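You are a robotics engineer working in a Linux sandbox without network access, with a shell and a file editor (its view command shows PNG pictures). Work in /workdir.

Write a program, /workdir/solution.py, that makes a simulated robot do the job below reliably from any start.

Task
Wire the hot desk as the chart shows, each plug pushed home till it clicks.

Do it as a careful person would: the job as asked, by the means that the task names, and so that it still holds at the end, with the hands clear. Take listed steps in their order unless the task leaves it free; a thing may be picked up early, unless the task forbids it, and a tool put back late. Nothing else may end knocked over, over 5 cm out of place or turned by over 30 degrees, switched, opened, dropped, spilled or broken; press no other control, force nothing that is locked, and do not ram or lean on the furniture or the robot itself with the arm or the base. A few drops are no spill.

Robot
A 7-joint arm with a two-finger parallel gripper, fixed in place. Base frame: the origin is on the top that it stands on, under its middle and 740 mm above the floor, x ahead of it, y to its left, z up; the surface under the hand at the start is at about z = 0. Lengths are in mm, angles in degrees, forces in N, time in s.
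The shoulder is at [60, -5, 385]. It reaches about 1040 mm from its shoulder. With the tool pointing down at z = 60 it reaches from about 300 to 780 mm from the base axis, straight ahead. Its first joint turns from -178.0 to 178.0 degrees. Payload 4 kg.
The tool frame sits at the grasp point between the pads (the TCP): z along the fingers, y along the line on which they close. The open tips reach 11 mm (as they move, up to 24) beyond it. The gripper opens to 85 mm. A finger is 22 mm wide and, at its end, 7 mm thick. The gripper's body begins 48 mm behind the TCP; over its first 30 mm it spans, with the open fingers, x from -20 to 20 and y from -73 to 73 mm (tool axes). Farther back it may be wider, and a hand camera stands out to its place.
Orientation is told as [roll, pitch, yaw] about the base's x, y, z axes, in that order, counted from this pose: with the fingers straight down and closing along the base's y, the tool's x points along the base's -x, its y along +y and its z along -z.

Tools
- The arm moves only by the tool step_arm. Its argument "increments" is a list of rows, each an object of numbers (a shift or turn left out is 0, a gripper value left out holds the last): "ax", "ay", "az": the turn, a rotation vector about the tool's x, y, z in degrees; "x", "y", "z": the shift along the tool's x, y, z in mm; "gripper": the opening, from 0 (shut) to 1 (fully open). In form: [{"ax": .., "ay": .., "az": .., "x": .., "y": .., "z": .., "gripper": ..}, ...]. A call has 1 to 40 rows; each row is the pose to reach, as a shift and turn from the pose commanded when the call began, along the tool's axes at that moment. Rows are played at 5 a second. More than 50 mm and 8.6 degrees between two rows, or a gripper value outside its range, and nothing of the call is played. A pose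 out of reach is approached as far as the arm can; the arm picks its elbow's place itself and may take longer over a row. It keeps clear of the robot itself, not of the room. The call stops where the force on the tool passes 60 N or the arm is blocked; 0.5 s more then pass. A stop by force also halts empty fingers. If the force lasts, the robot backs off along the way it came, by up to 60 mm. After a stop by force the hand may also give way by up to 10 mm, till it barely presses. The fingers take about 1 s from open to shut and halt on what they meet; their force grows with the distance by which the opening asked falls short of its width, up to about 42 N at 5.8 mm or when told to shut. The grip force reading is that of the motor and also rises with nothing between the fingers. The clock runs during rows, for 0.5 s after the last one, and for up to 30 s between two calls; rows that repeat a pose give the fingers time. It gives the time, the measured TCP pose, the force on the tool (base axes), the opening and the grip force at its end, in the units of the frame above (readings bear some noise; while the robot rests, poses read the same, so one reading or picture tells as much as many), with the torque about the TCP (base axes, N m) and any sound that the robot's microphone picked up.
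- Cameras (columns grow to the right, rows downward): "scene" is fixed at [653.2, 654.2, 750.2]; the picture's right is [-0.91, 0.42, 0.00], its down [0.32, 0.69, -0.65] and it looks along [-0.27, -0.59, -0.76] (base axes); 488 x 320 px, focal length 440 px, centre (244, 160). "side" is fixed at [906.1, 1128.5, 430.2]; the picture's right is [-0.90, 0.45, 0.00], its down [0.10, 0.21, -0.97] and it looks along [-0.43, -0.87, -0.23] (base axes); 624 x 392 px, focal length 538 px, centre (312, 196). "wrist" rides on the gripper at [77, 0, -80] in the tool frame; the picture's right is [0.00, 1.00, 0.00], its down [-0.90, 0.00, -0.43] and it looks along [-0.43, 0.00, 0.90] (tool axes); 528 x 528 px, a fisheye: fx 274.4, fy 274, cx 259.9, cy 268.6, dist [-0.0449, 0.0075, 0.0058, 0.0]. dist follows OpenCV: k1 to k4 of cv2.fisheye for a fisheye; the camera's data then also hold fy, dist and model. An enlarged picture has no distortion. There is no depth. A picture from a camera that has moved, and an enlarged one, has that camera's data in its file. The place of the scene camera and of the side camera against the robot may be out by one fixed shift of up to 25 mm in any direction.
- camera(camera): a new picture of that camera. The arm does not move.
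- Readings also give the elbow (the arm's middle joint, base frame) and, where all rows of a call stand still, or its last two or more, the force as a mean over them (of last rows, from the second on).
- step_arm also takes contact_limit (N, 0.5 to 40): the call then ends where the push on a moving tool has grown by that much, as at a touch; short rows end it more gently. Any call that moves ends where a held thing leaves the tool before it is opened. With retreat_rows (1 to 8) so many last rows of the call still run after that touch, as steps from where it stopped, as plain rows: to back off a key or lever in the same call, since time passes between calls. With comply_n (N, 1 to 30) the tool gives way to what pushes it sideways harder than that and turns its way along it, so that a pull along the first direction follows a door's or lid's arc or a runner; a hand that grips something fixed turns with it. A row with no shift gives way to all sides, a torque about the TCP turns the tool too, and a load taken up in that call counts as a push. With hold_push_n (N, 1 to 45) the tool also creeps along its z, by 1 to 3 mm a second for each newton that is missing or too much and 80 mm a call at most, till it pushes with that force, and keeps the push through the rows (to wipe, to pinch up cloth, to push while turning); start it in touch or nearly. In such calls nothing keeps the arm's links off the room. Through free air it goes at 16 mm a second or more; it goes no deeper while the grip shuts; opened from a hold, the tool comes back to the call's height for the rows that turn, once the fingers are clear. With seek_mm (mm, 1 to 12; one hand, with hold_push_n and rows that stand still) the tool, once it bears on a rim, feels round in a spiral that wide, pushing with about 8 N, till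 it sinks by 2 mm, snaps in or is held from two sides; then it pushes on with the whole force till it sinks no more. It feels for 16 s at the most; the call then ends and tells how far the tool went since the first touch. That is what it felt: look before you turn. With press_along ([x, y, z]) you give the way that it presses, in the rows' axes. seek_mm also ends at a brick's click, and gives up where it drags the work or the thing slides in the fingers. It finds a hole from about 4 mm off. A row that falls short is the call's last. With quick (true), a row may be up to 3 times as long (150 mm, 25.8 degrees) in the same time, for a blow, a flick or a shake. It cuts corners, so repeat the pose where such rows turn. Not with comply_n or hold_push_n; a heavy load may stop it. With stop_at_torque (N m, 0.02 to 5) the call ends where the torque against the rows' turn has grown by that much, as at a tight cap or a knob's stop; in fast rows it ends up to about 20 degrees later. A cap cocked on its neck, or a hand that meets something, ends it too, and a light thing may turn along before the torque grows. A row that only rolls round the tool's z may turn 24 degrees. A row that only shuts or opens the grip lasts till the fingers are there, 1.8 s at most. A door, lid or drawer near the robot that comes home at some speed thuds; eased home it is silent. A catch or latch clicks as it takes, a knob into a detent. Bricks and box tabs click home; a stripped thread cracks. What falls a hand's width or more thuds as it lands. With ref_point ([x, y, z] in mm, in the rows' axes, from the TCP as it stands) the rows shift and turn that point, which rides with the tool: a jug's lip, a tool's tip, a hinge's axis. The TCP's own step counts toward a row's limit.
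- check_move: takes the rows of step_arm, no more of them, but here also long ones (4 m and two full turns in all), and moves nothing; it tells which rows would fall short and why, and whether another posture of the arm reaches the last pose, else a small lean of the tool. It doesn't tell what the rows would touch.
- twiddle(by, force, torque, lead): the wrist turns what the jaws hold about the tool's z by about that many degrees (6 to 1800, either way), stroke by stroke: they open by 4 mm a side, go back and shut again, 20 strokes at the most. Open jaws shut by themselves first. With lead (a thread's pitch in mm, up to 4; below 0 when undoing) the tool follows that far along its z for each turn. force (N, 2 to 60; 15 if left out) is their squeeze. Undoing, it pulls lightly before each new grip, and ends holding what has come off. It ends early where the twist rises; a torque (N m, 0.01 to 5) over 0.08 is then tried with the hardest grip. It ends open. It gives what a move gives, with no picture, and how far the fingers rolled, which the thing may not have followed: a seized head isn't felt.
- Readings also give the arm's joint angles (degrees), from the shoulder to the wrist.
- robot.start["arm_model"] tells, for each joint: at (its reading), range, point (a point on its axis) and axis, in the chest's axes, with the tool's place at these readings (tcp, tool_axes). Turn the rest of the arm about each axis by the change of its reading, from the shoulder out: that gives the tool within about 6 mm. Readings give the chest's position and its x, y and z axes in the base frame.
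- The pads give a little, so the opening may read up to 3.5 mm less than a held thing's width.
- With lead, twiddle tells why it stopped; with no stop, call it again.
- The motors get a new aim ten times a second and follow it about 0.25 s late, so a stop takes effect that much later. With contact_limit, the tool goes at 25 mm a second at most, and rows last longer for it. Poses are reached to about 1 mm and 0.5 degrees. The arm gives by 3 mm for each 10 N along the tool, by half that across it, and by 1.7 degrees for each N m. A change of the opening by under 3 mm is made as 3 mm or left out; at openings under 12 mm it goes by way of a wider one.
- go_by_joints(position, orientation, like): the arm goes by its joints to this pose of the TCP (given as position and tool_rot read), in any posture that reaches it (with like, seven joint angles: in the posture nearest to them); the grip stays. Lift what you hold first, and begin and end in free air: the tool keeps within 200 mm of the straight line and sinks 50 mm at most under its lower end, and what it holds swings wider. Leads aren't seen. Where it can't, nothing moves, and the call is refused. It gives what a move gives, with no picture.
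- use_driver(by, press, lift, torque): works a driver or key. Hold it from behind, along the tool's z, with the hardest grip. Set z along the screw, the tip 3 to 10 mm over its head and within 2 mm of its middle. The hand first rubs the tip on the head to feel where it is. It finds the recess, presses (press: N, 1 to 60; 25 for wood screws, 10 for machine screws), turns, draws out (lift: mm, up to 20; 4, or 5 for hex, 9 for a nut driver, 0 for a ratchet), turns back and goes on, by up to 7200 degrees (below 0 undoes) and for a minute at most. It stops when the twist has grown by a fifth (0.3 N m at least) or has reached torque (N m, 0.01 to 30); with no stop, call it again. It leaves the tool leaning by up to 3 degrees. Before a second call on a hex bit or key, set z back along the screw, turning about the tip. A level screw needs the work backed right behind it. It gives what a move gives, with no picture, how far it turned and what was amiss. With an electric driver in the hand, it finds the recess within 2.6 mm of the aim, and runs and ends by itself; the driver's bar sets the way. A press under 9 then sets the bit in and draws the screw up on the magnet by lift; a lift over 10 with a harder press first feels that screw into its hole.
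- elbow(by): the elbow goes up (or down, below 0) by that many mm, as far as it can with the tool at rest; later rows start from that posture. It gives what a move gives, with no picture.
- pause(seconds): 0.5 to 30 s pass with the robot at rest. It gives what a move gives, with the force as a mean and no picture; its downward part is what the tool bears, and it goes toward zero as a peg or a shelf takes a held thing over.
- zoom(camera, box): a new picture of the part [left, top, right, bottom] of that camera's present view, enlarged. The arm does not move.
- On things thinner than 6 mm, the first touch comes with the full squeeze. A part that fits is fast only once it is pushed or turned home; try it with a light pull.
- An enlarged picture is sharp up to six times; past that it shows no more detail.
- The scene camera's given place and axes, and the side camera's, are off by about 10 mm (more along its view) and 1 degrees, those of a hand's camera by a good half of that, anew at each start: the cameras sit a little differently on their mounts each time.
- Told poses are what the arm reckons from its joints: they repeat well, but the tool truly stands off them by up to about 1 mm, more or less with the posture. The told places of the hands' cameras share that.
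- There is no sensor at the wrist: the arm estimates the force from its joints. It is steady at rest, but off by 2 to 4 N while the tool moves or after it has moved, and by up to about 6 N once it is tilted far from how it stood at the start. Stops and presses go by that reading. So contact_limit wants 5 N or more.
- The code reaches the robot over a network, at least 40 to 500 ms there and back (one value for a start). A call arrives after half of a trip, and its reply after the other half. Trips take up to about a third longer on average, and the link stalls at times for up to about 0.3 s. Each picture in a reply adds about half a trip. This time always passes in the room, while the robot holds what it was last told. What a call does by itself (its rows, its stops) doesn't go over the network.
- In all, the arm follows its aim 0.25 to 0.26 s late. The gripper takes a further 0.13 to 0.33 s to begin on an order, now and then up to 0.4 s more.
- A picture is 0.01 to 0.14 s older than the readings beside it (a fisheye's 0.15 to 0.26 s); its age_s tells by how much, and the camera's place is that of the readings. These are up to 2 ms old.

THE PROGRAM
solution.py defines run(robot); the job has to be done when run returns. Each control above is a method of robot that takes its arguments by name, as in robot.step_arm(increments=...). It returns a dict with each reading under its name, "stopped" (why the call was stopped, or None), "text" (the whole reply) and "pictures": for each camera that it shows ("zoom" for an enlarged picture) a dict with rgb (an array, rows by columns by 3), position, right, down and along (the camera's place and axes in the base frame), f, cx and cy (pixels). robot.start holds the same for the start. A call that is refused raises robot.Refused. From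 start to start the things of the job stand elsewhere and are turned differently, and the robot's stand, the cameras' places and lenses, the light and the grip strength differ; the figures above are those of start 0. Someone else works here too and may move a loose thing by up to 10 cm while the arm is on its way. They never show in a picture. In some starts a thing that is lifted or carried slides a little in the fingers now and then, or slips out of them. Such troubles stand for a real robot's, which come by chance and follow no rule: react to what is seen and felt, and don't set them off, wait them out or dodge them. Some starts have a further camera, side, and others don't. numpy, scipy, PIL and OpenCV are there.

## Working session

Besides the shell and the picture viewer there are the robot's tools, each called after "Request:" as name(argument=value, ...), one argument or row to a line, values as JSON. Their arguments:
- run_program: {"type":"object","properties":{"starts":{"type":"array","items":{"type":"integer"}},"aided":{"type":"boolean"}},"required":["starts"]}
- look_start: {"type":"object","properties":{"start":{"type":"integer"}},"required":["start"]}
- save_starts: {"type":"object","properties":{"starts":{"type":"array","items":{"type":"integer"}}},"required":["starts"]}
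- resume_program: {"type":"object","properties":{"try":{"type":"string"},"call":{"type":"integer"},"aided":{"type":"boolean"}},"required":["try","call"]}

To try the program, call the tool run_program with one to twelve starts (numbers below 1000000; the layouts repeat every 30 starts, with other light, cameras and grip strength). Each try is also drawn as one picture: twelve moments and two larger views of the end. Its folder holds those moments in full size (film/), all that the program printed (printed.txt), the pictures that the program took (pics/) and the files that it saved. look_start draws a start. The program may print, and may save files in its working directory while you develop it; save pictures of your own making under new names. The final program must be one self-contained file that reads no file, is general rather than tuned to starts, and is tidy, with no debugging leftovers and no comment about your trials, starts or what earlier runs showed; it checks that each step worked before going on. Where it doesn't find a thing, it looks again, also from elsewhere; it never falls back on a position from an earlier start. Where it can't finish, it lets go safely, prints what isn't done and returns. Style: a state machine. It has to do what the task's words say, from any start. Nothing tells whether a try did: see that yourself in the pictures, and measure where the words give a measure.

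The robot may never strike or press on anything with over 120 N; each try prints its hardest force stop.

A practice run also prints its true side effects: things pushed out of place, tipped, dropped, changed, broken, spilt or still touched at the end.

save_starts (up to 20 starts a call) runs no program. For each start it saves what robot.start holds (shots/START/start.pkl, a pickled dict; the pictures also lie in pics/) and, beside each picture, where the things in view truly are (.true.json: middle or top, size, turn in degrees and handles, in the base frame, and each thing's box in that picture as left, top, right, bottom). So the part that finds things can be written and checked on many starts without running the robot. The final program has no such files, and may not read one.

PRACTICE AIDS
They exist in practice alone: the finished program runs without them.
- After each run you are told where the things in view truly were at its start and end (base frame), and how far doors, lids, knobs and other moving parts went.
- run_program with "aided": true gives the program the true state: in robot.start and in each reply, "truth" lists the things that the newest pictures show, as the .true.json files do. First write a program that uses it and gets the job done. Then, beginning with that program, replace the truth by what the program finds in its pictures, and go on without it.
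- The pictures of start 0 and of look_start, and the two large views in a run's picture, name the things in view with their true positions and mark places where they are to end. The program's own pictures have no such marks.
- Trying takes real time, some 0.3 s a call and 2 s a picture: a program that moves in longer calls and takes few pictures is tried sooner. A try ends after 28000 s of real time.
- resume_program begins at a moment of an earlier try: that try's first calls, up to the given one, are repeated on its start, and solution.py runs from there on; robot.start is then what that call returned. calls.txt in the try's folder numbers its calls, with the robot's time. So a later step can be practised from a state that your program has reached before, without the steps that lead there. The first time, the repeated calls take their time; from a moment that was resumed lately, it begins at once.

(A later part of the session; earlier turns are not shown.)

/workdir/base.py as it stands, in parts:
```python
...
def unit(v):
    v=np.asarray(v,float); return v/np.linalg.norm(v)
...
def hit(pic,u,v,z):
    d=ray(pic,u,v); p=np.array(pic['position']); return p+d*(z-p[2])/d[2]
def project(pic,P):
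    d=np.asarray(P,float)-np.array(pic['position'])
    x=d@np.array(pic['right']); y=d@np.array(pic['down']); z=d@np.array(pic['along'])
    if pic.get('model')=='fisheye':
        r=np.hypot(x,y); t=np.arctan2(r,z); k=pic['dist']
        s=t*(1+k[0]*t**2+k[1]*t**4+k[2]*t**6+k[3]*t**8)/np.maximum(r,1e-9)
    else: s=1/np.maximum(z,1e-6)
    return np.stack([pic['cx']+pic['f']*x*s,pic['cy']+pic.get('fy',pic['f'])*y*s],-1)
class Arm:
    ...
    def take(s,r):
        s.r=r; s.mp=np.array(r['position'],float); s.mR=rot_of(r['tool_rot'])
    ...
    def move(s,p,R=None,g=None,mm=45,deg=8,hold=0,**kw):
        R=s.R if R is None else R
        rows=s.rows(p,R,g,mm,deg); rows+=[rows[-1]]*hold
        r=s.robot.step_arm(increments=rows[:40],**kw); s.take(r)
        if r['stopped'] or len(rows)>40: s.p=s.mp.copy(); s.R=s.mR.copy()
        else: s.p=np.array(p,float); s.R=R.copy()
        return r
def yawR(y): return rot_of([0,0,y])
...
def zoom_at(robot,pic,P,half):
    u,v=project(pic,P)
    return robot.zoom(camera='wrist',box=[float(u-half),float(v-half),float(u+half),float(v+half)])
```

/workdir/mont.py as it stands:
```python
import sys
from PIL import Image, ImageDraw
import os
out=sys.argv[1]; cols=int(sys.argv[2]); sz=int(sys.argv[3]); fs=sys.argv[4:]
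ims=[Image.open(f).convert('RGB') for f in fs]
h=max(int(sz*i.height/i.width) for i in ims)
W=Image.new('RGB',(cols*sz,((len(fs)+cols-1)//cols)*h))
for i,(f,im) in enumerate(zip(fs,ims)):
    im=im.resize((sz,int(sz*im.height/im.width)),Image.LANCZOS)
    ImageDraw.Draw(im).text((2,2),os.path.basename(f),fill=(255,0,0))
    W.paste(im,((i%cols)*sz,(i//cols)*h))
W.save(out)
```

```bash
cd /workdir; cat > an2.py <<'EOF'
from base import *
import json,time
from scipy import ndimage as ndi
ALONG=np.array([0,75,120,165,250,300,350,400,502.]); H=np.array([24,32,32,32,40,40,40,40,30.])
def plan_view(pic,z,x0,x1,y0,y1,ppm):
    xs=np.arange(x0,x1,1/ppm); ys=np.arange(y0,y1,1/ppm)
    P=np.stack(np.broadcast_arrays(xs[None,:],ys[:,None],z),-1)
    uv=project(pic,P).astype(np.float32)-0.5
    return cv2.remap(pic['rgb'],uv[...,0],uv[...,1],cv2.INTER_LINEAR)
def resp(im,ppm):
    g=np.log(im.astype(np.float32).min(2)+12)
    def ring(r,n):
        return [ndi.shift(g,(r*ppm*np.sin(a),r*ppm*np.cos(a)),order=1) for a in np.arange(n)*2*np.pi/n]
    A=np.array(ring(9,12)); B=np.array(ring(18,12))
    return np.clip(np.minimum(np.sort(A,0)[1]-g,np.mean(A,0)-np.sort(B,0)[7]),0,0.3)
def row(r,ppm,x0,y0):
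    r=ndi.grey_dilation(r,size=(3,3)); r=cv2.GaussianBlur(r,(0,0),1.0)
    ys,xs=np.nonzero((r==ndi.maximum_filter(r,5))&(r>0.03)); best=(0,)
    th=np.radians(np.arange(0,360,0.5))
    for x,y in zip(xs,ys):
        for k in (2,5):
            d=(ALONG-ALONG[k])*ppm
            X=x+np.cos(th)[:,None]*d; Y=y+np.sin(th)[:,None]*d
            sc=ndi.map_coordinates(r,[Y,X],order=1).sum(1); j=sc.argmax()
            if sc[j]>best[0]: best=(sc[j],X[j,0]/ppm+x0,Y[j,0]/ppm+y0,np.degrees(th[j]))
    return best
out={}
for n in range(30):
    s=pickle.load(open(f'shots/{n}/start.pkl','rb')); line=f'{n}: '; bb=(0,)
    for c,p in s['pictures'].items():
        im=plan_view(p,35,100,1050,-350,650,0.5); b=row(resp(im,0.5),0.5,100,-350)
        line+=f"{c} "+' '.join(f'{v:.1f}' for v in b)+' | '
        if b[0]>bb[0]: bb=b
    out[n]=bb
    t=np.radians(bb[3]); print(line,' LINE',(np.array(bb[1:3])+502*np.array([np.cos(t),np.sin(t)])).round())
pickle.dump(out,open('rows.pkl','wb'))
EOF
python3 an2.py
```

```text
0: scene 1.7 699.0 210.6 223.5 | wrist 2.2 706.9 234.9 225.0 | side 1.1 261.3 -251.2 47.5 |   LINE [ 352. -120.]
1: scene 1.6 242.0 399.0 359.5 | wrist 1.7 942.0 382.0 180.0 | side 2.2 290.0 379.9 1.0 |   LINE [792. 389.]
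2: scene 1.9 676.1 256.1 225.0 | wrist 2.2 676.9 276.9 225.0 | side 1.7 233.3 -199.2 47.5 |   LINE [322. -78.]
3: scene 1.5 704.6 247.4 227.0 | wrist 1.2 699.1 230.5 227.5 | side 1.1 717.4 268.3 226.0 |   LINE [ 362. -120.]
4: scene 2.1 264.0 390.0 0.0 | wrist 1.5 302.0 384.6 359.5 | side 2.2 262.0 405.4 0.5 |   LINE [764. 410.]
5: scene 2.1 256.0 377.9 1.0 | wrist 2.0 288.3 374.9 2.5 | side 1.1 947.9 383.9 181.5 |   LINE [758. 387.]
6: scene 1.3 635.5 239.9 228.5 | wrist 2.0 672.1 206.1 225.0 | side 0.5 1084.0 325.7 135.5 |   LINE [ 317. -149.]
7: scene 1.3 950.0 409.2 181.0 | wrist 1.6 940.0 386.0 180.0 | side 2.3 306.0 374.0 0.0 |   LINE [808. 374.]
8: scene 2.5 689.8 156.4 224.0 | wrist 1.9 710.5 157.6 226.5 | side 1.6 695.6 166.1 224.5 |   LINE [ 329. -192.]
9: scene 1.6 674.5 313.6 226.5 | wrist 2.0 672.9 280.9 225.0 | side 0.8 622.6 221.4 227.0 |   LINE [318. -74.]
10: scene 1.4 390.8 -124.3 42.0 | wrist 2.0 738.1 207.6 225.5 | side 1.3 282.0 -280.3 44.5 |   LINE [ 386. -150.]
11: scene 1.0 710.3 269.2 228.0 | wrist 2.3 710.9 234.9 225.0 | side 0.8 702.7 245.2 227.5 |   LINE [ 356. -120.]
12: scene 1.0 618.1 173.6 225.5 | wrist 2.2 634.1 155.6 225.5 | side 1.4 319.5 -109.6 46.5 |   LINE [ 282. -202.]
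13: scene 1.5 726.7 252.6 229.0 | wrist 2.0 744.9 202.9 225.0 | side 1.3 397.7 -73.4 44.0 |   LINE [ 390. -152.]
14: scene 1.5 296.0 386.8 1.0 | wrist 1.4 228.1 386.8 2.5 | side 2.4 290.0 378.0 0.0 |   LINE [792. 378.]
15: scene 1.1 268.0 380.0 0.0 | wrist 1.3 950.0 380.0 180.0 | side 1.9 286.0 359.0 0.5 |   LINE [788. 363.]
16: scene 2.3 655.0 210.6 223.5 | wrist 1.7 666.1 192.1 225.0 | side 1.4 213.6 -259.8 46.0 |   LINE [ 291. -135.]
17: scene 2.1 298.0 396.0 0.0 | wrist 1.7 294.0 394.6 359.5 | side 1.7 278.0 360.0 0.0 |   LINE [800. 396.]
18: scene 1.9 671.6 272.5 223.5 | wrist 2.1 672.1 266.1 225.0 | side 1.3 670.6 337.0 226.5 |   LINE [317. -89.]
19: scene 2.3 276.0 407.0 0.5 | wrist 1.4 252.0 386.8 1.0 | side 1.6 270.1 356.8 2.5 |   LINE [778. 411.]
20: scene 1.5 940.0 388.0 180.0 | wrist 1.5 280.3 344.9 2.5 | side 2.1 284.0 383.4 0.5 |   LINE [786. 388.]
21: scene 2.0 248.0 394.0 0.0 | wrist 0.7 408.0 395.2 359.0 | side 1.9 272.0 380.8 1.0 |   LINE [750. 394.]
22: scene 1.6 672.4 287.8 226.0 | wrist 2.3 676.1 268.1 225.0 | side 0.7 243.6 -131.8 46.0 |   LINE [321. -87.]
23: scene 1.8 730.5 177.6 226.5 | wrist 2.0 740.3 200.0 225.5 | side 2.1 744.1 178.1 225.0 |   LINE [ 389. -177.]
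24: scene 1.2 130.0 372.0 0.0 | wrist 2.1 280.0 376.8 1.0 | side 2.4 292.0 388.0 0.0 |   LINE [794. 388.]
25: scene 2.1 264.0 391.9 1.0 | wrist 2.2 280.0 385.0 0.5 | side 1.4 228.0 385.0 359.5 |   LINE [782. 389.]
26: scene 1.5 654.1 293.6 225.5 | wrist 1.8 660.6 271.0 226.5 | side 1.4 202.2 -190.4 44.0 |   LINE [315. -93.]
27: scene 2.3 668.9 208.9 225.0 | wrist 1.4 707.1 228.5 227.5 | side 1.3 665.6 198.5 223.5 |   LINE [ 314. -146.]
28: scene 1.6 248.0 379.0 0.5 | wrist 1.4 952.0 397.2 181.0 | side 2.1 304.0 386.0 0.0 |   LINE [806. 386.]
29: scene 2.3 650.9 244.9 225.0 | wrist 1.9 672.0 278.3 224.5 | side 1.8 654.6 289.0 226.5 |   LINE [ 296. -110.]
```

```bash
cd /workdir; cat > exb.py <<'EOF'
def brief(tag,r):
    extra=[l for l in r['text'].split('\n') if not any(l.startswith(k) for k in ('time_s','position','tool_rot','force:','ft_torque','gripper_width','grip_force','joint','elbow','chest'))]
    print(tag,r['time_s'],r['position'],r['tool_rot'],'F',r['force'],'T',r['ft_torque'],'w',r['gripper_width'],r['grip_force'],extra)
def grip_R(u,n,a):
    a=np.radians(a); u=unit(u); n=unit(n)
    z=-np.cos(a)*n+np.sin(a)*u; x=np.sin(a)*n+np.cos(a)*u
    return np.stack([x,np.cross(z,x),z],1)
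UP=np.array([0,0,1.]); CORNER=np.array([-11,0,24.])
def hd(d): return np.array([np.cos(np.radians(d)),np.sin(np.radians(d)),0])
def side_zoom(robot,P,cam='side',h=35):
    s=robot.start['pictures'].get(cam) or robot.camera(camera=cam)['pictures'][cam]
    u,v=project(s,P); robot.zoom(camera=cam,box=[float(u-h*1.55),float(v-h),float(u+h*1.55),float(v+h)])
EOF
cat > ex3.py <<'EOF'
def run(robot):
    a=Arm(robot)
    brief('m',a.move([400,380,40],yawR(-132),g=0.18)); brief('p',robot.pause(seconds=0.5)); brief('p',robot.pause(seconds=1))
    brief('touch',a.move([400,380,15],mm=2,contact_limit=5)); brief('p',robot.pause(seconds=1))
    a.move([400,380,60])
    u=hd(48); R=grip_R(u,UP,55)
    brief('m',a.move(np.array([400,400,15])-R@CORNER,R,hold=3))
    brief('touch',a.move(np.array([400,400,-6])-R@CORNER,mm=2,contact_limit=5)); r=robot.pause(seconds=1); brief('p',r); a.take(r); print('corner',a.mp+a.mR@CORNER)
    side_zoom(robot,a.mp+[0,0,30],h=50)
    a.p=a.mp;a.R=a.mR
    a.move(np.array([400,400,40])-R@CORNER,R,g=0.38)
    C=np.array([464,339,0])+u*(11.5-15.5)
    brief('m',a.move(C+[0,0,30]-R@CORNER,hold=2))
    robot.camera(camera='wrist')
    brief('m',a.move(C+[0,0,1.5]-R@CORNER,mm=10,hold=2)); print('corner',a.mp+a.mR@CORNER)
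    robot.camera(camera='wrist')
    brief('grip',a.move(a.p,g=0.0,hold=4))
    side_zoom(robot,a.mp,h=33)
    brief('lift',a.move(a.p+[0,0,60],mm=20))
    pic=robot.camera(camera='wrist')['pictures']['wrist']
    zoom_at(robot,pic,a.mp+a.mR@[0,0,25],50)
    side_zoom(robot,a.mp,h=33)
    S=np.array([621.8,148.9,32.3]); f=hd(135)
    R2=grip_R(-UP,f,55)
    tip=CORNER+R.T@(u*(15.5+13)+UP*5)
    print('tip',tip)
    brief('m',a.move(S+f*60+[0,0,50]-R2@tip,R2,mm=25,deg=6))
    brief('m',a.move(S+[0,0,8]-R2@tip,R2,mm=15,hold=3))
    r=robot.camera(camera='wrist'); brief('cam',r); pic=r['pictures']['wrist']
    zoom_at(robot,pic,S+[0,0,15],50)
    side_zoom(robot,S+[0,0,60],h=50)
    side_zoom(robot,S+[0,0,30],'scene',h=30)
EOF
cat base.py exb.py ex3.py > solution.py
```

```text
(no output)
```

Request:
run_program(
  starts=[0],
)

```text
start 0: the program crashed; ended at 41 s after 24 calls; force stops 0; side effects: blue lead a is still touched; picture: runs/005_start0/film.png
truly, at the start (base frame, mm): blue lead middle [346.0, 177.0, 4.0]; blue plug middle [464.0, 339.0, 7.0], turned -42.0 degrees; blue plug middle [229.0, 15.0, 7.0], turned 138.0 degrees; white lead middle [369.0, 186.0, 2.0]; white plug middle [540.0, 286.0, 5.0], turned -54.0 degrees; white plug middle [202.0, 82.0, 5.0], turned 132.0 degrees; yellow lead middle [311.0, -13.0, 3.0]; yellow plug middle [416.0, 160.0, 7.0], turned -31.0 degrees; yellow plug middle [207.0, -187.0, 7.0], turned 149.0 degrees; black lead middle [469.0, 100.0, 3.0]; black plug middle [598.0, 254.0, 6.0], turned -40.0 degrees; black plug middle [340.0, -54.0, 6.0], turned 140.0 degrees; wiring chart middle [678.0, -80.0, 140.0], turned -137.0 degrees; thumb nut middle [728.0, 424.0, 7.0], turned 45.0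 degrees; corner brush middle [677.0, 476.0, 11.0], turned 45.0 degrees
truly, at the end (base frame, mm): blue lead middle [492.0, 85.0, 58.0]; blue plug middle [621.0, 149.0, 64.0], turned 45.0 degrees; blue plug middle [305.0, 53.0, 9.0], turned 100.0 degrees; white lead middle [369.0, 186.0, 2.0]; white plug middle [540.0, 286.0, 5.0], turned -54.0 degrees; white plug middle [202.0, 82.0, 5.0], turned 132.0 degrees; yellow lead middle [311.0, -13.0, 3.0]; yellow plug middle [416.0, 160.0, 7.0], turned -31.0 degrees; yellow plug middle [207.0, -187.0, 7.0], turned 149.0 degrees; black lead middle [469.0, 100.0, 3.0]; black plug middle [598.0, 254.0, 6.0], turned -40.0 degrees; black plug middle [340.0, -54.0, 6.0], turned 140.0 degrees; wiring chart middle [678.0, -80.0, 140.0], turned -137.0 degrees; thumb nut middle [728.0, 424.0, 7.0], turned 45.0 degrees; axle plate middle [817.0, 392.0, 14.0], turned -45.0 degrees; plate rest middle [849.0, 360.0, 5.0], turned -135.0 degrees
3.27]']
touch 10.3 [399.4, 379.5, 24.4] [0.0, -0.2, -131.9] F [0.7, -1.4, 2.4] T [-0.02, 0.23, -0.03] w 15.2 0.1 ["stopped in row 11: the force on the tool changed by as much as was asked; the commanded pose now lies on the row's line, as far along as the tool got"]
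p 12.1 [399.5, 379.6, 24.4] [0.0, -0.2, -131.9] F [1.0, -1.2, 2.1] T [-0.03, 0.22, -0.03] w 15.2 0.1 ['mean force: [0.99, -1.21, 1.97]']
m 16.6 [391.1, 390.9, 37.5] [0.1, 55.1, -131.8] F [-1.0, -1.1, -2.7] T [0.46, 0.02, 0.09] w 15.2 0.0 ['mean force: [-0.48, -1.06, -2.24]']
touch 19.5 [391.0, 390.5, 22.7] [0.0, 55.1, -131.9] F [0.2, -2.2, -0.6] T [0.33, 0.27, 0.41] w 15.2 0.0 ["stopped in row 10: the force on the tool changed by as much as was asked; the commanded pose now lies on the row's line, as far along as the tool got"]
p 21.2 [391.1, 390.6, 22.8] [0.1, 55.1, -131.9] F [0.3, -2.1, -1.0] T [0.32, 0.25, 0.4] w 15.2 0.1 ['mean force: [0.27, -2.12, -1.0]']
corner [4.00073463e+02 4.00538365e+02 4.68493170e-02]
m 24.8 [452.6, 326.1, 52.6] [0.0, 55.1, -131.9] F [-1.8, -1.3, -1.0] T [0.08, 0.02, -0.3] w 31.9 0.1 ['mean force: [-0.52, -1.95, -1.97]']
m 27.1 [452.4, 325.9, 24.1] [0.0, 55.1, -131.9] F [-2.5, -2.7, 0.0] T [0.1, 0.2, 0.04] w 31.9 0.0 ['mean force: [-2.49, -2.31, -0.57]']
corner [461.34230491 335.86636168   1.3468284 ]
grip 29.9 [452.5, 325.9, 24.1] [0.1, 55.1, -131.9] F [-2.4, -2.6, 0.0] T [0.09, 0.2, 0.03] w 14.9 42.0 ['mean force: [-2.46, -2.62, 0.01]']
lift 31.7 [452.3, 325.8, 84.8] [0.0, 55.1, -131.9] F [-0.5, -2.0, -1.1] T [0.47, 0.23, 0.09] w 14.9 41.7 []
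tip [ 9.44268866e+00 -5.62610103e-16  4.44779511e+01]
m 38.0 [566.8, 204.4, 123.7] [-0.1, -34.8, -44.8] F [1.4, 1.4, -1.7] T [-0.21, 0.17, -0.19] w 15.2 41.6 []
m 40.4 [609.0, 161.3, 82.0] [0.0, -34.7, -45.0] F [0.3, 0.6, -1.8] T [-0.07, -0.01, -0.19] w 15.2 41.9 ['mean force: [0.27, 0.82, -2.05]']
Traceback (most recent call last):
  File "solution.py", line 98, in run
    r=robot.camera(camera='wrist'); brief('cam',r); pic=r['pictures']['wrist']
                                    ~~~~~^^^^^^^^^
  File "solution.py", line 60, in brief
    print(tag,r['time_s'],r['position'],r['tool_rot'],'F',r['force'],'T',r['ft_torque'],'w',r['gripper_width'],r['grip_force'],extra)
              ~^^^^^^^^^^
KeyError: 'time_s'
```

```bash
cd /workdir; tail -4 runs/005_start0/calls.txt; cat > ex4.py <<'EOF'
def run(robot):
    a=Arm(robot)
    S=np.array([621.8,148.9,32.3]); f=hd(135)
    r=robot.camera(camera='wrist'); pic=r['pictures']['wrist']
    zoom_at(robot,pic,S+[0,0,15],50)
    side_zoom(robot,S+[0,0,60],h=50)
    for i in range(14):
        brief('d',a.move(a.p-[0,0,2],hold=2))
    pic=robot.camera(camera='wrist')['pictures']['wrist']
    zoom_at(robot,pic,S+[0,0,15],50)
    brief('open',a.move(a.p,g=0.36,hold=4))
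    brief('back',a.move(a.p-a.R[:,2]*60,mm=15))
    side_zoom(robot,S+[0,0,60],h=70)
    pic=robot.camera(camera='wrist')['pictures']['wrist']
EOF
cat base.py exb.py ex4.py > solution.py
```

```text
21 33.0 s zoom
22 38.0 s step_arm
23 40.4 s step_arm
24 40.7 s camera
```

Request:
resume_program(
  try="runs/005_start0",
  call=23,
)

```text
start 0: the program ran to its end; ended at 69 s after 25 calls; force stops 0; side effects: none; picture: runs/006_start0/film.png
truly, at the start (base frame, mm): blue lead middle [346.0, 177.0, 4.0]; blue plug middle [464.0, 339.0, 7.0], turned -42.0 degrees; blue plug middle [229.0, 15.0, 7.0], turned 138.0 degrees; white lead middle [369.0, 186.0, 2.0]; white plug middle [540.0, 286.0, 5.0], turned -54.0 degrees; white plug middle [202.0, 82.0, 5.0], turned 132.0 degrees; yellow lead middle [311.0, -13.0, 3.0]; yellow plug middle [416.0, 160.0, 7.0], turned -31.0 degrees; yellow plug middle [207.0, -187.0, 7.0], turned 149.0 degrees; black lead middle [469.0, 100.0, 3.0]; black plug middle [598.0, 254.0, 6.0], turned -40.0 degrees; black plug middle [340.0, -54.0, 6.0], turned 140.0 degrees; wiring chart middle [678.0, -80.0, 140.0], turned -137.0 degrees; thumb nut middle [728.0, 424.0, 7.0], turned 45.0 degrees; corner brush middle [677.0, 476.0, 11.0], turned 45.0 degrees
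truly, at the end (base frame, mm): blue lead middle [494.0, 81.0, 47.0]; blue plug middle [622.0, 149.0, 44.0], turned 45.0 degrees; blue plug middle [306.0, 51.0, 7.0], turned 99.0 degrees; white lead middle [369.0, 186.0, 2.0]; white plug middle [540.0, 286.0, 5.0], turned -54.0 degrees; white plug middle [202.0, 82.0, 5.0], turned 132.0 degrees; yellow lead middle [311.0, -13.0, 3.0]; yellow plug middle [416.0, 160.0, 7.0], turned -31.0 degrees; yellow plug middle [207.0, -187.0, 7.0], turned 149.0 degrees; black lead middle [469.0, 100.0, 3.0]; black plug middle [598.0, 254.0, 6.0], turned -40.0 degrees; black plug middle [340.0, -54.0, 6.0], turned 140.0 degrees; wiring chart middle [678.0, -80.0, 140.0], turned -137.0 degrees; thumb nut middle [728.0, 424.0, 7.0], turned 45.0 degrees; corner brush middle [677.0, 476.0, 11.0], turned 45.0 degrees; axle plate middle [817.0, 392.0, 14.0], turned -45.0 degrees
d 43.7 [609.2, 161.1, 80.3] [0.0, -34.7, -45.0] F [0.8, 1.7, -3.2] T [-0.38, -0.04, -0.41] w 15.2 41.5 ['mean force: [0.85, 1.66, -3.13]']
d 45.1 [609.4, 160.8, 77.9] [0.0, -34.7, -45.0] F [1.5, 0.9, -1.8] T [-0.16, 0.07, -0.36] w 15.2 41.8 ['mean force: [1.62, 0.89, -1.87]']
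d 46.5 [609.4, 160.9, 76.5] [0.0, -34.7, -45.0] F [1.3, 0.4, -2.5] T [-0.16, 0.0, -0.2] w 15.2 41.8 ['mean force: [1.34, 0.37, -2.55]']
d 47.9 [609.3, 161.0, 74.2] [0.0, -34.7, -45.0] F [0.9, 0.4, -0.2] T [-0.15, 0.2, -0.13] w 15.2 41.5 ['mean force: [0.96, 0.43, -0.2]']
d 49.2 [609.5, 160.4, 72.7] [0.1, -35.0, -45.2] F [2.2, -1.6, -0.3] T [-0.14, 0.03, -0.17] w 15.2 41.3 ['mean force: [1.22, -1.48, 0.22]']
d 50.6 [609.8, 160.7, 71.4] [0.1, -35.0, -45.1] F [2.1, -0.2, 1.1] T [-0.14, -0.11, -0.02] w 15.2 41.7 ['mean force: [1.96, -0.36, 0.88]']
d 52.1 [609.6, 160.5, 70.4] [0.1, -35.2, -45.1] F [1.6, -1.7, 3.1] T [-0.15, -0.12, 0.1] w 15.2 42.0 ['mean force: [1.57, -1.73, 3.04]']
d 53.5 [609.7, 160.4, 67.3] [0.1, -35.1, -45.1] F [0.4, -0.4, 2.0] T [-0.02, -0.06, 0.07] w 15.2 41.7 ['mean force: [0.58, -0.51, 1.93]']
d 54.9 [609.6, 160.5, 67.0] [0.1, -35.3, -45.1] F [1.2, -1.0, 4.0] T [-0.1, 0.01, 0.0] w 15.2 42.3 ['mean force: [0.98, -1.04, 3.91]']
d 56.3 [609.5, 160.9, 66.6] [0.0, -35.2, -45.1] F [-1.5, -0.5, 7.2] T [-0.23, 0.04, -0.01] w 15.2 41.7 ['mean force: [-1.41, -0.54, 6.86]']
d 57.7 [609.9, 161.0, 65.8] [-0.1, -35.4, -45.1] F [-1.8, -1.0, 10.4] T [-0.17, 0.1, -0.09] w 15.2 41.1 ['mean force: [-1.91, -0.99, 10.31]']
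d 59.1 [609.9, 161.1, 65.4] [-0.1, -35.4, -45.1] F [-2.7, -1.2, 12.7] T [-0.16, 0.15, -0.09] w 15.2 41.8 ['mean force: [-2.8, -1.23, 12.69]']
d 60.5 [609.9, 161.0, 60.9] [-0.1, -35.3, -45.0] F [-1.5, -1.2, 9.6] T [-0.1, 0.07, -0.05] w 15.2 40.9 ['mean force: [-1.33, -0.89, 10.32]', 'heard: snap']
d 61.9 [609.9, 161.0, 60.9] [-0.1, -35.3, -45.0] F [-2.4, -1.4, 12.1] T [-0.13, 0.1, -0.06] w 15.2 41.9 ['mean force: [-2.47, -1.34, 12.11]']
open 65.9 [609.9, 161.1, 60.9] [-0.1, -35.5, -45.0] F [0.7, 0.3, -0.5] T [0.08, 0.15, -0.1] w 30.7 0.0 ['mean force: [0.84, 0.33, -0.4]']
back 67.7 [584.9, 185.1, 103.9] [0.2, -34.8, -45.2] F [-0.3, 0.9, -2.7] T [-0.37, 0.06, -0.01] w 30.7 0.1 []
```

```bash
cd /workdir; python3 mont.py v/a.png 3 528 $(ls runs/005_start0/pics/*zoom*.png)  $(ls runs/006_start0/pics/*zoom*.png) $(ls runs/006_start0/pics/*wrist*.png | tail -1)
```

```text
(no output)
```

View /workdir/v/a.png

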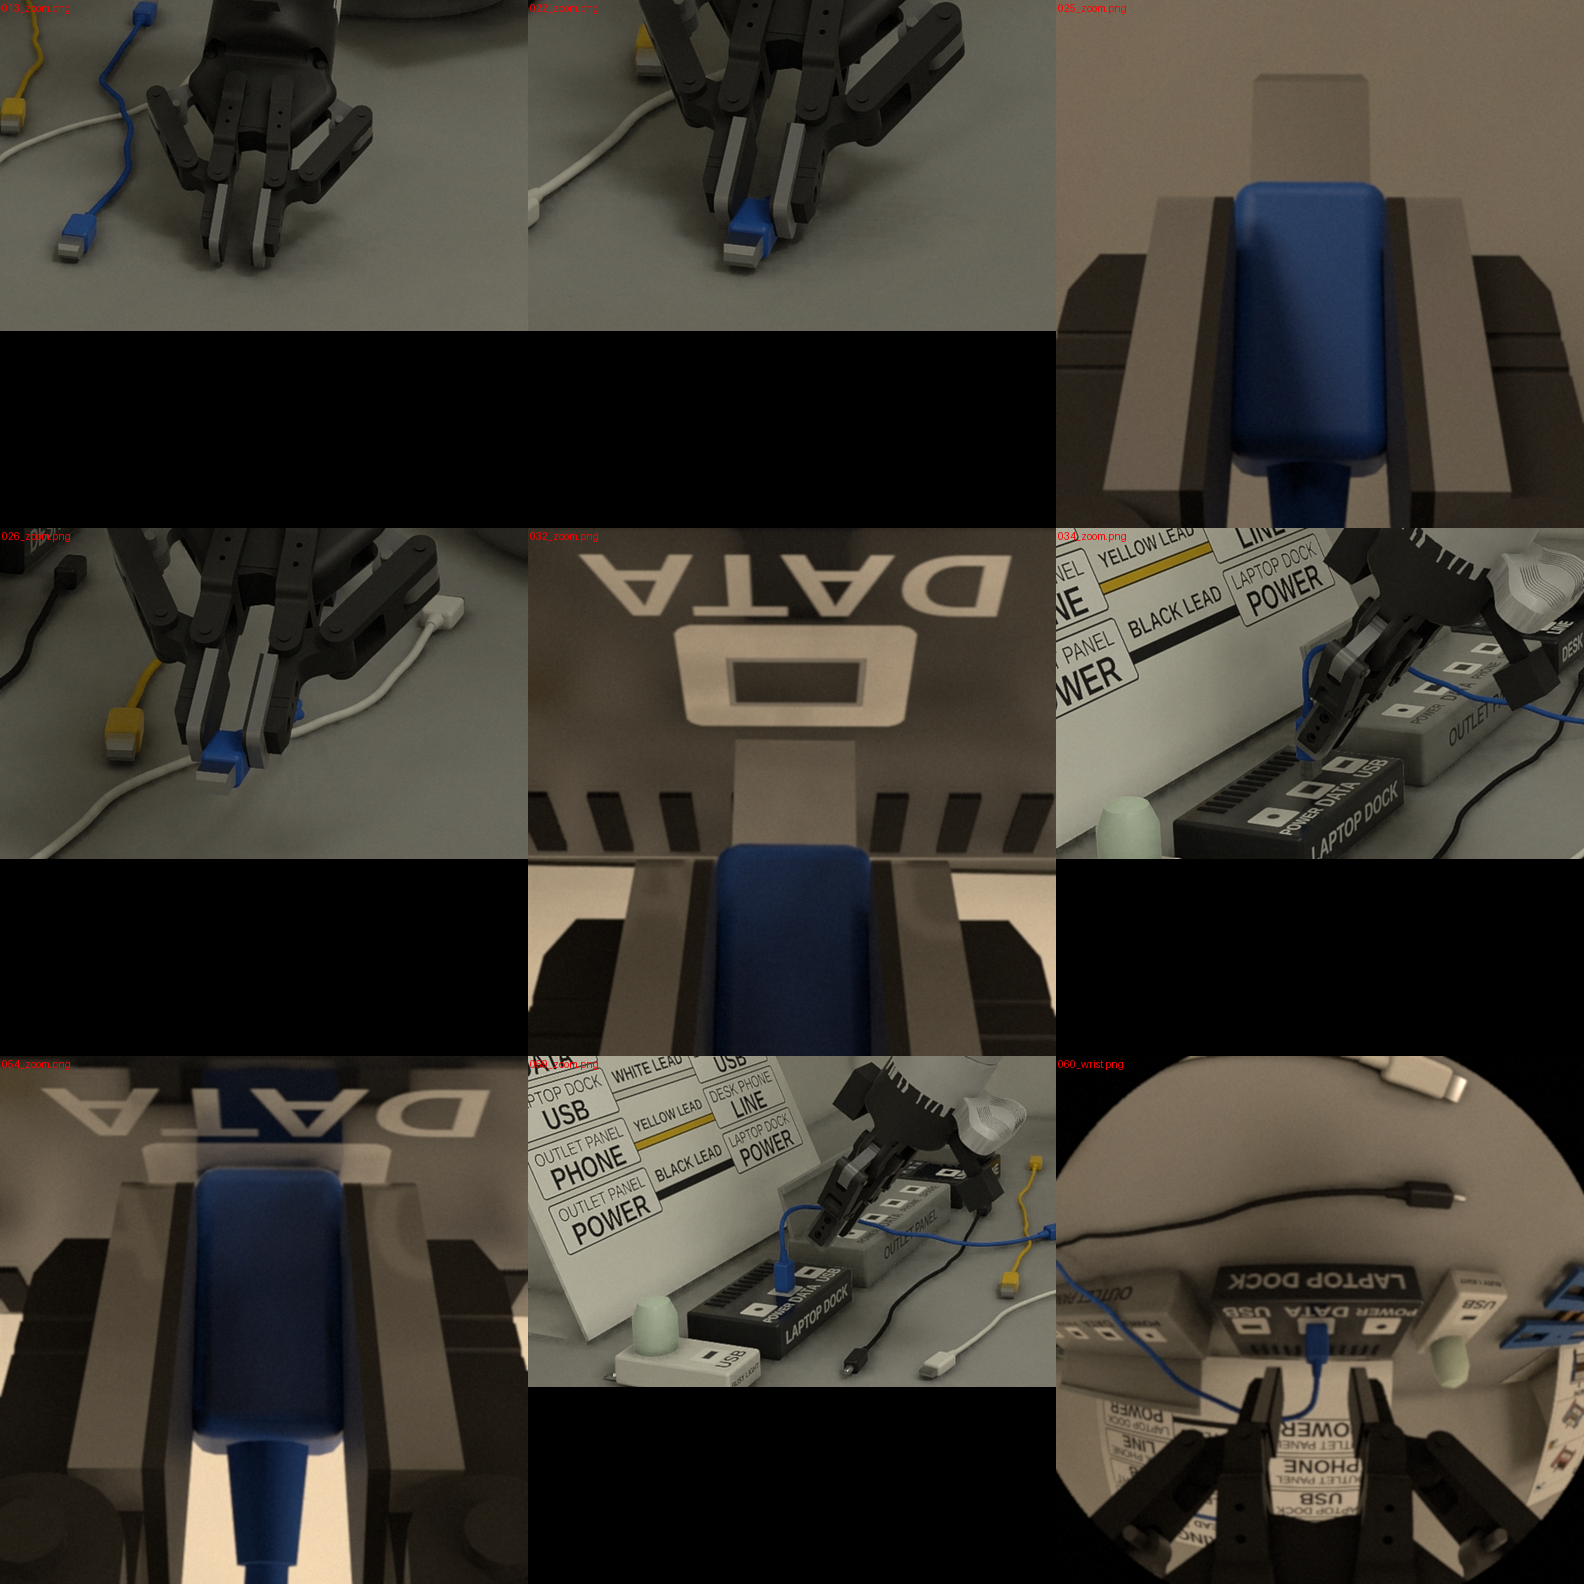

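```bash
cd /workdir; cat > ex5.py <<'EOF'
def run(robot):
    a=Arm(robot)
    S=np.array([621.8,148.9,32.3]); f=hd(135); r_=hd(45)
    R2=grip_R(-UP,f,55); tip=np.array([9.44,0,44.48])
    def trial(name,rot,off=(0,0)):
        R=Rot.from_rotvec(rot,degrees=True).as_matrix()@R2
        T=S+off[0]*r_+off[1]*f
        a.move(T+[0,0,4]-R@tip,R,mm=15,hold=1)
        a.p=a.mp;a.R=a.mR
        a.move(T+[0,0,4]-R@tip,R,hold=1)
        r=a.move(T+[0,0,-14]-R@tip,R,mm=2,hold=1)
        t=a.mp+a.mR@tip-S
        print(name,'tip',np.round([t@r_,t@f,t[2]],1),'F',r['force'],'w',r['gripper_width'],r['stopped'],'snap' in r['text'])
        a.move(T+[0,0,6]-R@tip,R,mm=10)
    trial('ref',[0,0,0])
    for o in [(1,0),(2,0),(-2,0),(0,1),(0,2),(0,-1),(0,-2)]: trial(f'off{o}',[0,0,0],o)
    for d in (4,8,12): trial(f'yaw{d}',UP*d)
    for d in (4,8,12): trial(f'lean{d}',f*d)
    for d in (6,10): trial(f'x{d}',R2[:,0]*d)
    pic=robot.camera(camera='wrist')['pictures']['wrist']
    zoom_at(robot,pic,S+[0,0,15],50)
EOF
cat base.py exb.py ex5.py > solution.py
```

```text
(no output)
```

Request:
resume_program(
  try="runs/005_start0",
  call=23,
)

```text
start 0: the program ran to its end; ended at 151 s after 66 calls; force stops 0; side effects: blue lead a is still touched; picture: runs/007_start0/film.png
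truly, at the start (base frame, mm): blue lead middle [346.0, 177.0, 4.0]; blue plug middle [464.0, 339.0, 7.0], turned -42.0 degrees; blue plug middle [229.0, 15.0, 7.0], turned 138.0 degrees; white lead middle [369.0, 186.0, 2.0]; white plug middle [540.0, 286.0, 5.0], turned -54.0 degrees; white plug middle [202.0, 82.0, 5.0], turned 132.0 degrees; yellow lead middle [311.0, -13.0, 3.0]; yellow plug middle [416.0, 160.0, 7.0], turned -31.0 degrees; yellow plug middle [207.0, -187.0, 7.0], turned 149.0 degrees; black lead middle [469.0, 100.0, 3.0]; black plug middle [598.0, 254.0, 6.0], turned -40.0 degrees; black plug middle [340.0, -54.0, 6.0], turned 140.0 degrees; wiring chart middle [678.0, -80.0, 140.0], turned -137.0 degrees; thumb nut middle [728.0, 424.0, 7.0], turned 45.0 degrees; corner brush middle [677.0, 476.0, 11.0], turned 45.0 degrees
truly, at the end (base frame, mm): blue lead middle [500.0, 89.0, 55.0]; blue plug middle [624.0, 152.0, 63.0], turned 39.0 degrees; blue plug middle [315.0, 52.0, 7.0], turned 101.0 degrees; white lead middle [369.0, 186.0, 2.0]; white plug middle [540.0, 286.0, 5.0], turned -54.0 degrees; white plug middle [202.0, 82.0, 5.0], turned 132.0 degrees; yellow lead middle [311.0, -13.0, 3.0]; yellow plug middle [416.0, 160.0, 7.0], turned -31.0 degrees; black lead middle [469.0, 100.0, 3.0]; black plug middle [598.0, 254.0, 6.0], turned -40.0 degrees; black plug middle [340.0, -54.0, 6.0], turned 140.0 degrees; wiring chart middle [678.0, -80.0, 140.0], turned -137.0 degrees; thumb nut middle [728.0, 424.0, 7.0], turned 45.0 degrees; axle plate middle [817.0, 392.0, 14.0], turned -45.0 degrees; plate rest middle [849.0, 360.0, 5.0], turned -135.0 degrees; axle plate middle [880.0, 329.0, 14.0], turned -45.0 degrees
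ref tip [ 0.1 -0.8 -7.8] F [-3.7, 0.0, 8.5] w 14.9 None False
off(1, 0) tip [ 0.2 -0.8 -7.9] F [-5.0, -0.8, 9.8] w 14.9 None False
off(2, 0) tip [ 2.1 -0.2 -0.2] F [-10.3, -0.4, 20.4] w 14.9 None False
off(-2, 0) tip [-1.5 -0.  -0.6] F [-8.8, -1.0, 23.0] w 14.9 None False
off(0, 1) tip [ 0.3 -0.5 -8.1] F [-1.3, -2.1, 7.7] w 14.9 None False
off(0, 2) tip [ 0.2 -0.2 -7.9] F [-2.0, -3.4, 9.1] w 14.9 None False
off(0, -1) tip [ 0.2 -0.5 -8.2] F [-5.6, 0.5, 7.7] w 14.9 None False
off(0, -2) tip [ 0.2 -0.5 -8.2] F [-5.5, -1.1, 11.0] w 14.9 None False
yaw4 tip [ 0.1 -0.6 -2.8] F [-5.9, -2.8, 19.2] w 14.9 None False
yaw8 tip [-0.1 -0.8 -2.6] F [-8.3, -1.4, 17.7] w 14.9 None False
yaw12 tip [-0.  -0.9 -2.4] F [-9.7, -2.9, 18.9] w 14.9 None False
lean4 tip [-0.5 -0.7 -8.1] F [-4.3, -1.5, 10.9] w 14.9 None False
lean8 tip [-0.7 -0.5 -6. ] F [-6.7, -1.4, 14.5] w 14.9 None False
lean12 tip [-0.7 -0.5 -5.1] F [-3.5, 0.1, 15.9] w 14.9 None False
x6 tip [-0.3 -0.3 -2.9] F [-7.5, -1.6, 19.4] w 14.9 None False
x10 tip [-0.5 -0.2 -2.3] F [-5.5, -0.2, 17.5] w 14.9 None False
```

```bash
cd /workdir; cat > an3.py <<'EOF'
from base import *
exec(open('exb.py').read())
np.set_printoptions(precision=0,suppress=True,linewidth=170)
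rows=pickle.load(open('rows.pkl','rb'))
ALONG=np.array([0,75,120,165,250,300,350,400,502.]); H=np.array([24,32,32,32,40,40,40,40,30.])
SH=np.array([60,0,385.])
def wd(S,R,a):
    R0_=grip_R([1,0,0],UP,a); tip=CORNER+R0_.T@np.array([28.5,0,5])
    p=S-R@tip; w=p-R[:,2]*309.5
    return np.linalg.norm(w-SH),w
for n in (0,2,6,8,10,12,13,16,29,14):
    b=rows[n]; r=hd(b[3]); f=np.cross(r,UP)
    S=[np.array([b[1],b[2],0])+r*ALONG[i]+UP*H[i] for i in range(9)]
    print(n,'LINE',S[8],'f',f*10)
    for a in (60,45,30):
        print('  a',a,'front',np.array([wd(S[i],grip_R(-UP,f,a),a)[0] for i in (0,1,2,3,4,5,6,8)]),'back',np.array([wd(S[i],grip_R(-UP,-f,a),a)[0] for i in (5,6,8)]))
s=pickle.load(open('shots/0/start.pkl','rb'))['pictures']['side']
import json
z=json.load(open('runs/004_start0/pics/052_zoom.json'))
k=624/700
for u,v in [(765,618),(1040,720),(1279,685),(997,602)]: print(hit(z,(u-700)*k,(v-439)*k,100))
for u,v in [(765,657),(1040,769),(1279,731)]: print(hit(z,(u-700)*k,(v-439)*k,70))
for u,v in [(930,655)]: print(hit(z,(u-700)*k,(v-439)*k,100))
EOF
python3 an3.py
```

```text
0 LINE [ 352. -120.   30.] f [-7.  7.  0.]
  a 60 front [637. 563. 519. 476. 394. 347. 300. 176.] back [565. 538. 480.]
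  a 45 front [634. 559. 515. 471. 387. 339. 292. 165.] back [627. 603. 553.]
  a 30 front [648. 573. 531. 488. 406. 361. 316. 208.] back [683. 661. 617.]
2 LINE [322. -78.  30.] f [-7.  7.  0.]
  a 60 front [638. 563. 518. 474. 390. 341. 292. 153.] back [530. 500. 434.]
  a 45 front [641. 565. 521. 477. 392. 344. 296. 163.] back [589. 563. 506.]
  a 30 front [658. 584. 541. 498. 417. 371. 327. 219.] back [645. 621. 571.]
6 LINE [ 317. -149.   30.] f [-7.  7.  0.]
  a 60 front [592. 518. 475. 431. 350. 304. 258. 145.] back [537. 513. 467.]
  a 45 front [590. 515. 471. 427. 344. 296. 250. 134.] back [601. 580. 540.]
  a 30 front [605. 531. 488. 446. 365. 321. 279. 186.] back [660. 640. 606.]
8 LINE [ 329. -192.   30.] f [-7.  7.  0.]
  a 60 front [584. 512. 469. 427. 349. 305. 264. 170.] back [562. 541. 502.]
  a 45 front [578. 504. 460. 417. 335. 289. 245. 144.] back [628. 608. 575.]
  a 30 front [589. 516. 474. 432. 352. 308. 267. 183.] back [686. 669. 640.]
10 LINE [ 386. -150.   30.] f [-7.  7.  0.]
  a 60 front [647. 575. 532. 490. 410. 365. 322. 211.] back [604. 579. 525.]
  a 45 front [640. 566. 522. 479. 396. 350. 304. 185.] back [667. 644. 598.]
  a 30 front [649. 575. 533. 490. 409. 364. 320. 214.] back [724. 703. 661.]
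12 LINE [ 282. -202.   30.] f [-7.  7.  0.]
  a 60 front [532. 459. 416. 374. 295. 252. 211. 137.] back [519. 500. 474.]
  a 45 front [528. 453. 410. 367. 285. 239. 196. 117.] back [586. 570. 548.]
  a 30 front [543. 469. 428. 387. 308. 266. 228. 170.] back [647. 632. 614.]
13 LINE [ 390. -152.   30.] f [-7.  7.  0.]
  a 60 front [652. 580. 537. 495. 415. 370. 327. 215.] back [609. 583. 529.]
  a 45 front [644. 570. 527. 484. 401. 354. 309. 190.] back [672. 649. 601.]
  a 30 front [654. 580. 537. 495. 413. 368. 324. 217.] back [728. 707. 664.]
16 LINE [ 291. -135.   30.] f [-7.  7.  0.]
  a 60 front [585. 511. 466. 422. 339. 291. 244. 121.] back [511. 486. 437.]
  a 45 front [586. 511. 467. 423. 339. 291. 244. 125.] back [574. 552. 511.]
  a 30 front [604. 530. 487. 445. 365. 321. 279. 188.] back [633. 612. 577.]
29 LINE [ 296. -110.   30.] f [-7.  7.  0.]
  a 60 front [597. 523. 478. 434. 350. 302. 254. 123.] back [509. 482. 428.]
  a 45 front [600. 525. 481. 437. 352. 304. 257. 133.] back [571. 547. 501.]
  a 30 front [618. 544. 502. 460. 379. 335. 292. 196.] back [629. 607. 567.]
14 LINE [792. 378.  30.] f [  0. -10.   0.]
  a 60 front [313. 371. 409. 448. 524. 570. 617. 762.] back [764. 800. 916.]
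  a 45 front [289. 349. 389. 430. 508. 555. 603. 752.] back [818. 851. 962.]
  a 30 front [302. 359. 398. 438. 513. 560. 608. 757.] back [ 867.  898. 1005.]
[ 137. -126.  100.]
[134. 209. 100.]
[-71. 212. 100.]
[-67. -92. 100.]
[ 141. -119.   70.]
[139. 217.  70.]
[-65. 220.  70.]
[ 93.  34. 100.]
```

```bash
cd /workdir; cat > ex6.py <<'EOF'
def run(robot):
    a=Arm(robot)
    S=np.array([621.8,148.9,32.3]); f=hd(135); r_=hd(45)
    R2=grip_R(-UP,f,55); tip=np.array([9.44,0,44.48])
    def rep(name,r):
        t=a.mp+a.mR@tip-S
        print(name,'tip',np.round([t@r_,t@f,t[2]],1),'F',r['force'],'w',r['gripper_width'],r['grip_force'],r['stopped'],[l for l in r['text'].split('\n') if 'heard' in l])
    def trial(name,rot,depths,up=True):
        R=Rot.from_rotvec(rot,degrees=True).as_matrix()@R2
        T=S
        a.move(T+[0,0,4]-R@tip,R,mm=15,hold=1)
        a.p=a.mp;a.R=a.mR
        a.move(T+[0,0,4]-R@tip,R,hold=1)
        for d in depths:
            r=a.move(T+[0,0,-d]-R@tip,R,mm=2,hold=1); rep(name,r)
            if 'heard' in r['text']: break
        if up: rep('up',a.move(T+[0,0,6]-R@tip,R,mm=4))
    trial('pitch10',r_*10,[12])
    trial('pitch-10',r_*-10,[12])
    pic=robot.camera(camera='wrist')['pictures']['wrist']
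    zoom_at(robot,pic,S+[0,0,20],50)
    trial('lean9',f*9,[12,16,20,24,28,32],False)
    zoom_at(robot,pic,S+[0,0,15],50)
    R=a.R
    for d in range(20,-20,-4): rep('pull',a.move(S+[0,0,-d]-R@tip,R,mm=2,hold=1))
EOF
cat base.py exb.py ex6.py > solution.py
```

```text
(no output)
```

Request:
resume_program(
  try="runs/005_start0",
  call=23,
)

```text
start 0: the program ran to its end; ended at 84 s after 29 calls; force stops 0; side effects: blue lead a is still touched; picture: runs/008_start0/film.png
truly, at the start (base frame, mm): blue lead middle [346.0, 177.0, 4.0]; blue plug middle [464.0, 339.0, 7.0], turned -42.0 degrees; blue plug middle [229.0, 15.0, 7.0], turned 138.0 degrees; white lead middle [369.0, 186.0, 2.0]; white plug middle [540.0, 286.0, 5.0], turned -54.0 degrees; white plug middle [202.0, 82.0, 5.0], turned 132.0 degrees; yellow lead middle [311.0, -13.0, 3.0]; yellow plug middle [416.0, 160.0, 7.0], turned -31.0 degrees; yellow plug middle [207.0, -187.0, 7.0], turned 149.0 degrees; black lead middle [469.0, 100.0, 3.0]; black plug middle [598.0, 254.0, 6.0], turned -40.0 degrees; black plug middle [340.0, -54.0, 6.0], turned 140.0 degrees; wiring chart middle [678.0, -80.0, 140.0], turned -137.0 degrees; thumb nut middle [728.0, 424.0, 7.0], turned 45.0 degrees; corner brush middle [677.0, 476.0, 11.0], turned 45.0 degrees
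truly, at the end (base frame, mm): blue lead middle [501.0, 91.0, 62.0]; blue plug middle [625.0, 152.0, 73.0], turned 45.0 degrees; blue plug middle [317.0, 52.0, 7.0], turned 100.0 degrees; white lead middle [369.0, 186.0, 2.0]; white plug middle [540.0, 286.0, 5.0], turned -54.0 degrees; white plug middle [202.0, 82.0, 5.0], turned 132.0 degrees; yellow lead middle [311.0, -13.0, 3.0]; yellow plug middle [416.0, 160.0, 7.0], turned -31.0 degrees; black lead middle [469.0, 100.0, 3.0]; black plug middle [598.0, 254.0, 6.0], turned -40.0 degrees; black plug middle [340.0, -54.0, 6.0], turned 140.0 degrees; wiring chart middle [678.0, -80.0, 140.0], turned -137.0 degrees; thumb nut middle [728.0, 424.0, 7.0], turned 45.0 degrees; axle plate middle [817.0, 392.0, 14.0], turned -45.0 degrees; plate rest middle [849.0, 360.0, 5.0], turned -135.0 degrees; axle plate middle [880.0, 329.0, 14.0], turned -45.0 degrees
pitch10 tip [ 0.2 -1.  -2.1] F [-4.8, -1.1, 16.2] w 15.2 42.0 None []
up tip [-0.2 -0.1  5.5] F [1.6, 0.4, 0.8] w 15.2 42.0 None []
pitch-10 tip [ 0.  -1.4 -3.7] F [-3.3, -1.6, 12.1] w 15.2 41.3 None []
up tip [0.2 0.2 5.7] F [0.5, 0.6, -3.8] w 15.2 41.7 None []
lean9 tip [-0.5 -1.2 -5.2] F [-6.5, -1.0, 11.6] w 15.2 41.7 None []
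lean9 tip [-0.5 -1.3 -5.5] F [-9.0, -1.4, 17.9] w 14.9 42.0 None []
lean9 tip [-0.9 -1.4 -5.6] F [-11.2, -2.0, 23.2] w 14.9 41.7 None []
lean9 tip [-0.8 -1.4 -6. ] F [-13.9, -3.0, 30.1] w 14.9 41.6 None []
lean9 tip [-0.4 -1.3 -6.6] F [-15.4, -4.3, 36.8] w 15.2 42.3 None []
lean9 tip [-0.3 -1.4 -7. ] F [-17.6, -5.1, 42.0] w 15.2 42.2 None []
pull tip [-0.6 -1.5 -7.2] F [-10.0, -2.9, 22.0] w 15.2 41.6 None []
pull tip [-0.7 -1.5 -7.3] F [-6.4, -2.0, 14.3] w 15.2 41.6 None []
pull tip [-0.7 -1.5 -7.3] F [-3.6, -1.6, 7.3] w 15.2 41.5 None []
pull tip [-0.9 -1.7 -7.2] F [-0.4, -1.9, 0.2] w 14.9 42.0 None []
pull tip [-0.9 -1.6 -7.1] F [2.2, -1.1, -6.2] w 14.9 41.7 None []
pull tip [-0.9 -1.6 -6.8] F [3.5, -1.5, -11.0] w 14.9 42.0 None []
pull tip [-1.  -1.2 -6.7] F [6.5, -0.9, -17.8] w 14.9 42.0 None []
pull tip [0.7 0.3 8.5] F [1.7, 1.4, -2.0] w 14.9 41.9 None []
pull tip [ 0.7  0.1 12.2] F [-0.7, 1.4, -0.8] w 14.9 41.7 None []
pull tip [ 0.7 -0.  16.5] F [2.2, 0.7, -0.6] w 14.9 41.7 None []
```

```bash
cd /workdir; cat > ex7.py <<'EOF'
def run(robot):
    a=Arm(robot)
    S=np.array([621.8,148.9,32.3]); f=hd(135); r_=hd(45)
    R2=grip_R(-UP,f,55); tip=np.array([9.44,0,44.48])
    def rep(name,r):
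        t=a.mp+a.mR@tip-S
        print(name,'tip',np.round([t@r_,t@f,t[2]],1),'F',r['force'],'w',r['gripper_width'],r['grip_force'],r['stopped'],[l for l in r['text'].split('\n') if 'heard' in l])
    def look(h=15):
        pic=robot.camera(camera='wrist')['pictures']['wrist']
        zoom_at(robot,pic,S+[0,0,h],60)
    R=Rot.from_rotvec(f*9,degrees=True).as_matrix()@R2
    a.move(S+[0,0,4]-R@tip,R,mm=15,hold=1)
    rep('in',a.move(S+[0,0,-9]-R@tip,R,mm=2,hold=1))
    rep('in',a.move(S+[0,0,-6]-R@tip,R,mm=2,hold=1))
    rep('open',a.move(a.p,g=0.42,hold=3))
    look()
    side_zoom(robot,S+[0,0,50],h=45)
    # regrip from straight above
    R=grip_R(-UP,f,90); tip=np.array([0,0,24+13+3.])
    rep('turn',a.move(S+[0,0,-5]-R@tip,R,deg=6,hold=1))
    side_zoom(robot,S+[0,0,50],h=45)
    # thickness grip
    R=grip_R(-UP,-r_,90)
    rep('turn',a.move(S+[0,0,-5]-R@tip,R,deg=6,hold=1))
    side_zoom(robot,S+[0,0,50],h=45)
    look()
    rep('grip',a.move(a.p,g=0,hold=3))
    rep('lift',a.move(a.p+[0,0,15],mm=4,hold=1))
    look()
    for d in (0,6,12,16,20): rep('in',a.move(S+[0,0,-d]-R@tip,R,mm=2,hold=1))
    for d in range(16,-20,-4): rep('pull',a.move(S+[0,0,-d]-R@tip,R,mm=2,hold=1))
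EOF
cat base.py exb.py ex7.py > solution.py
```

```text
(no output)
```

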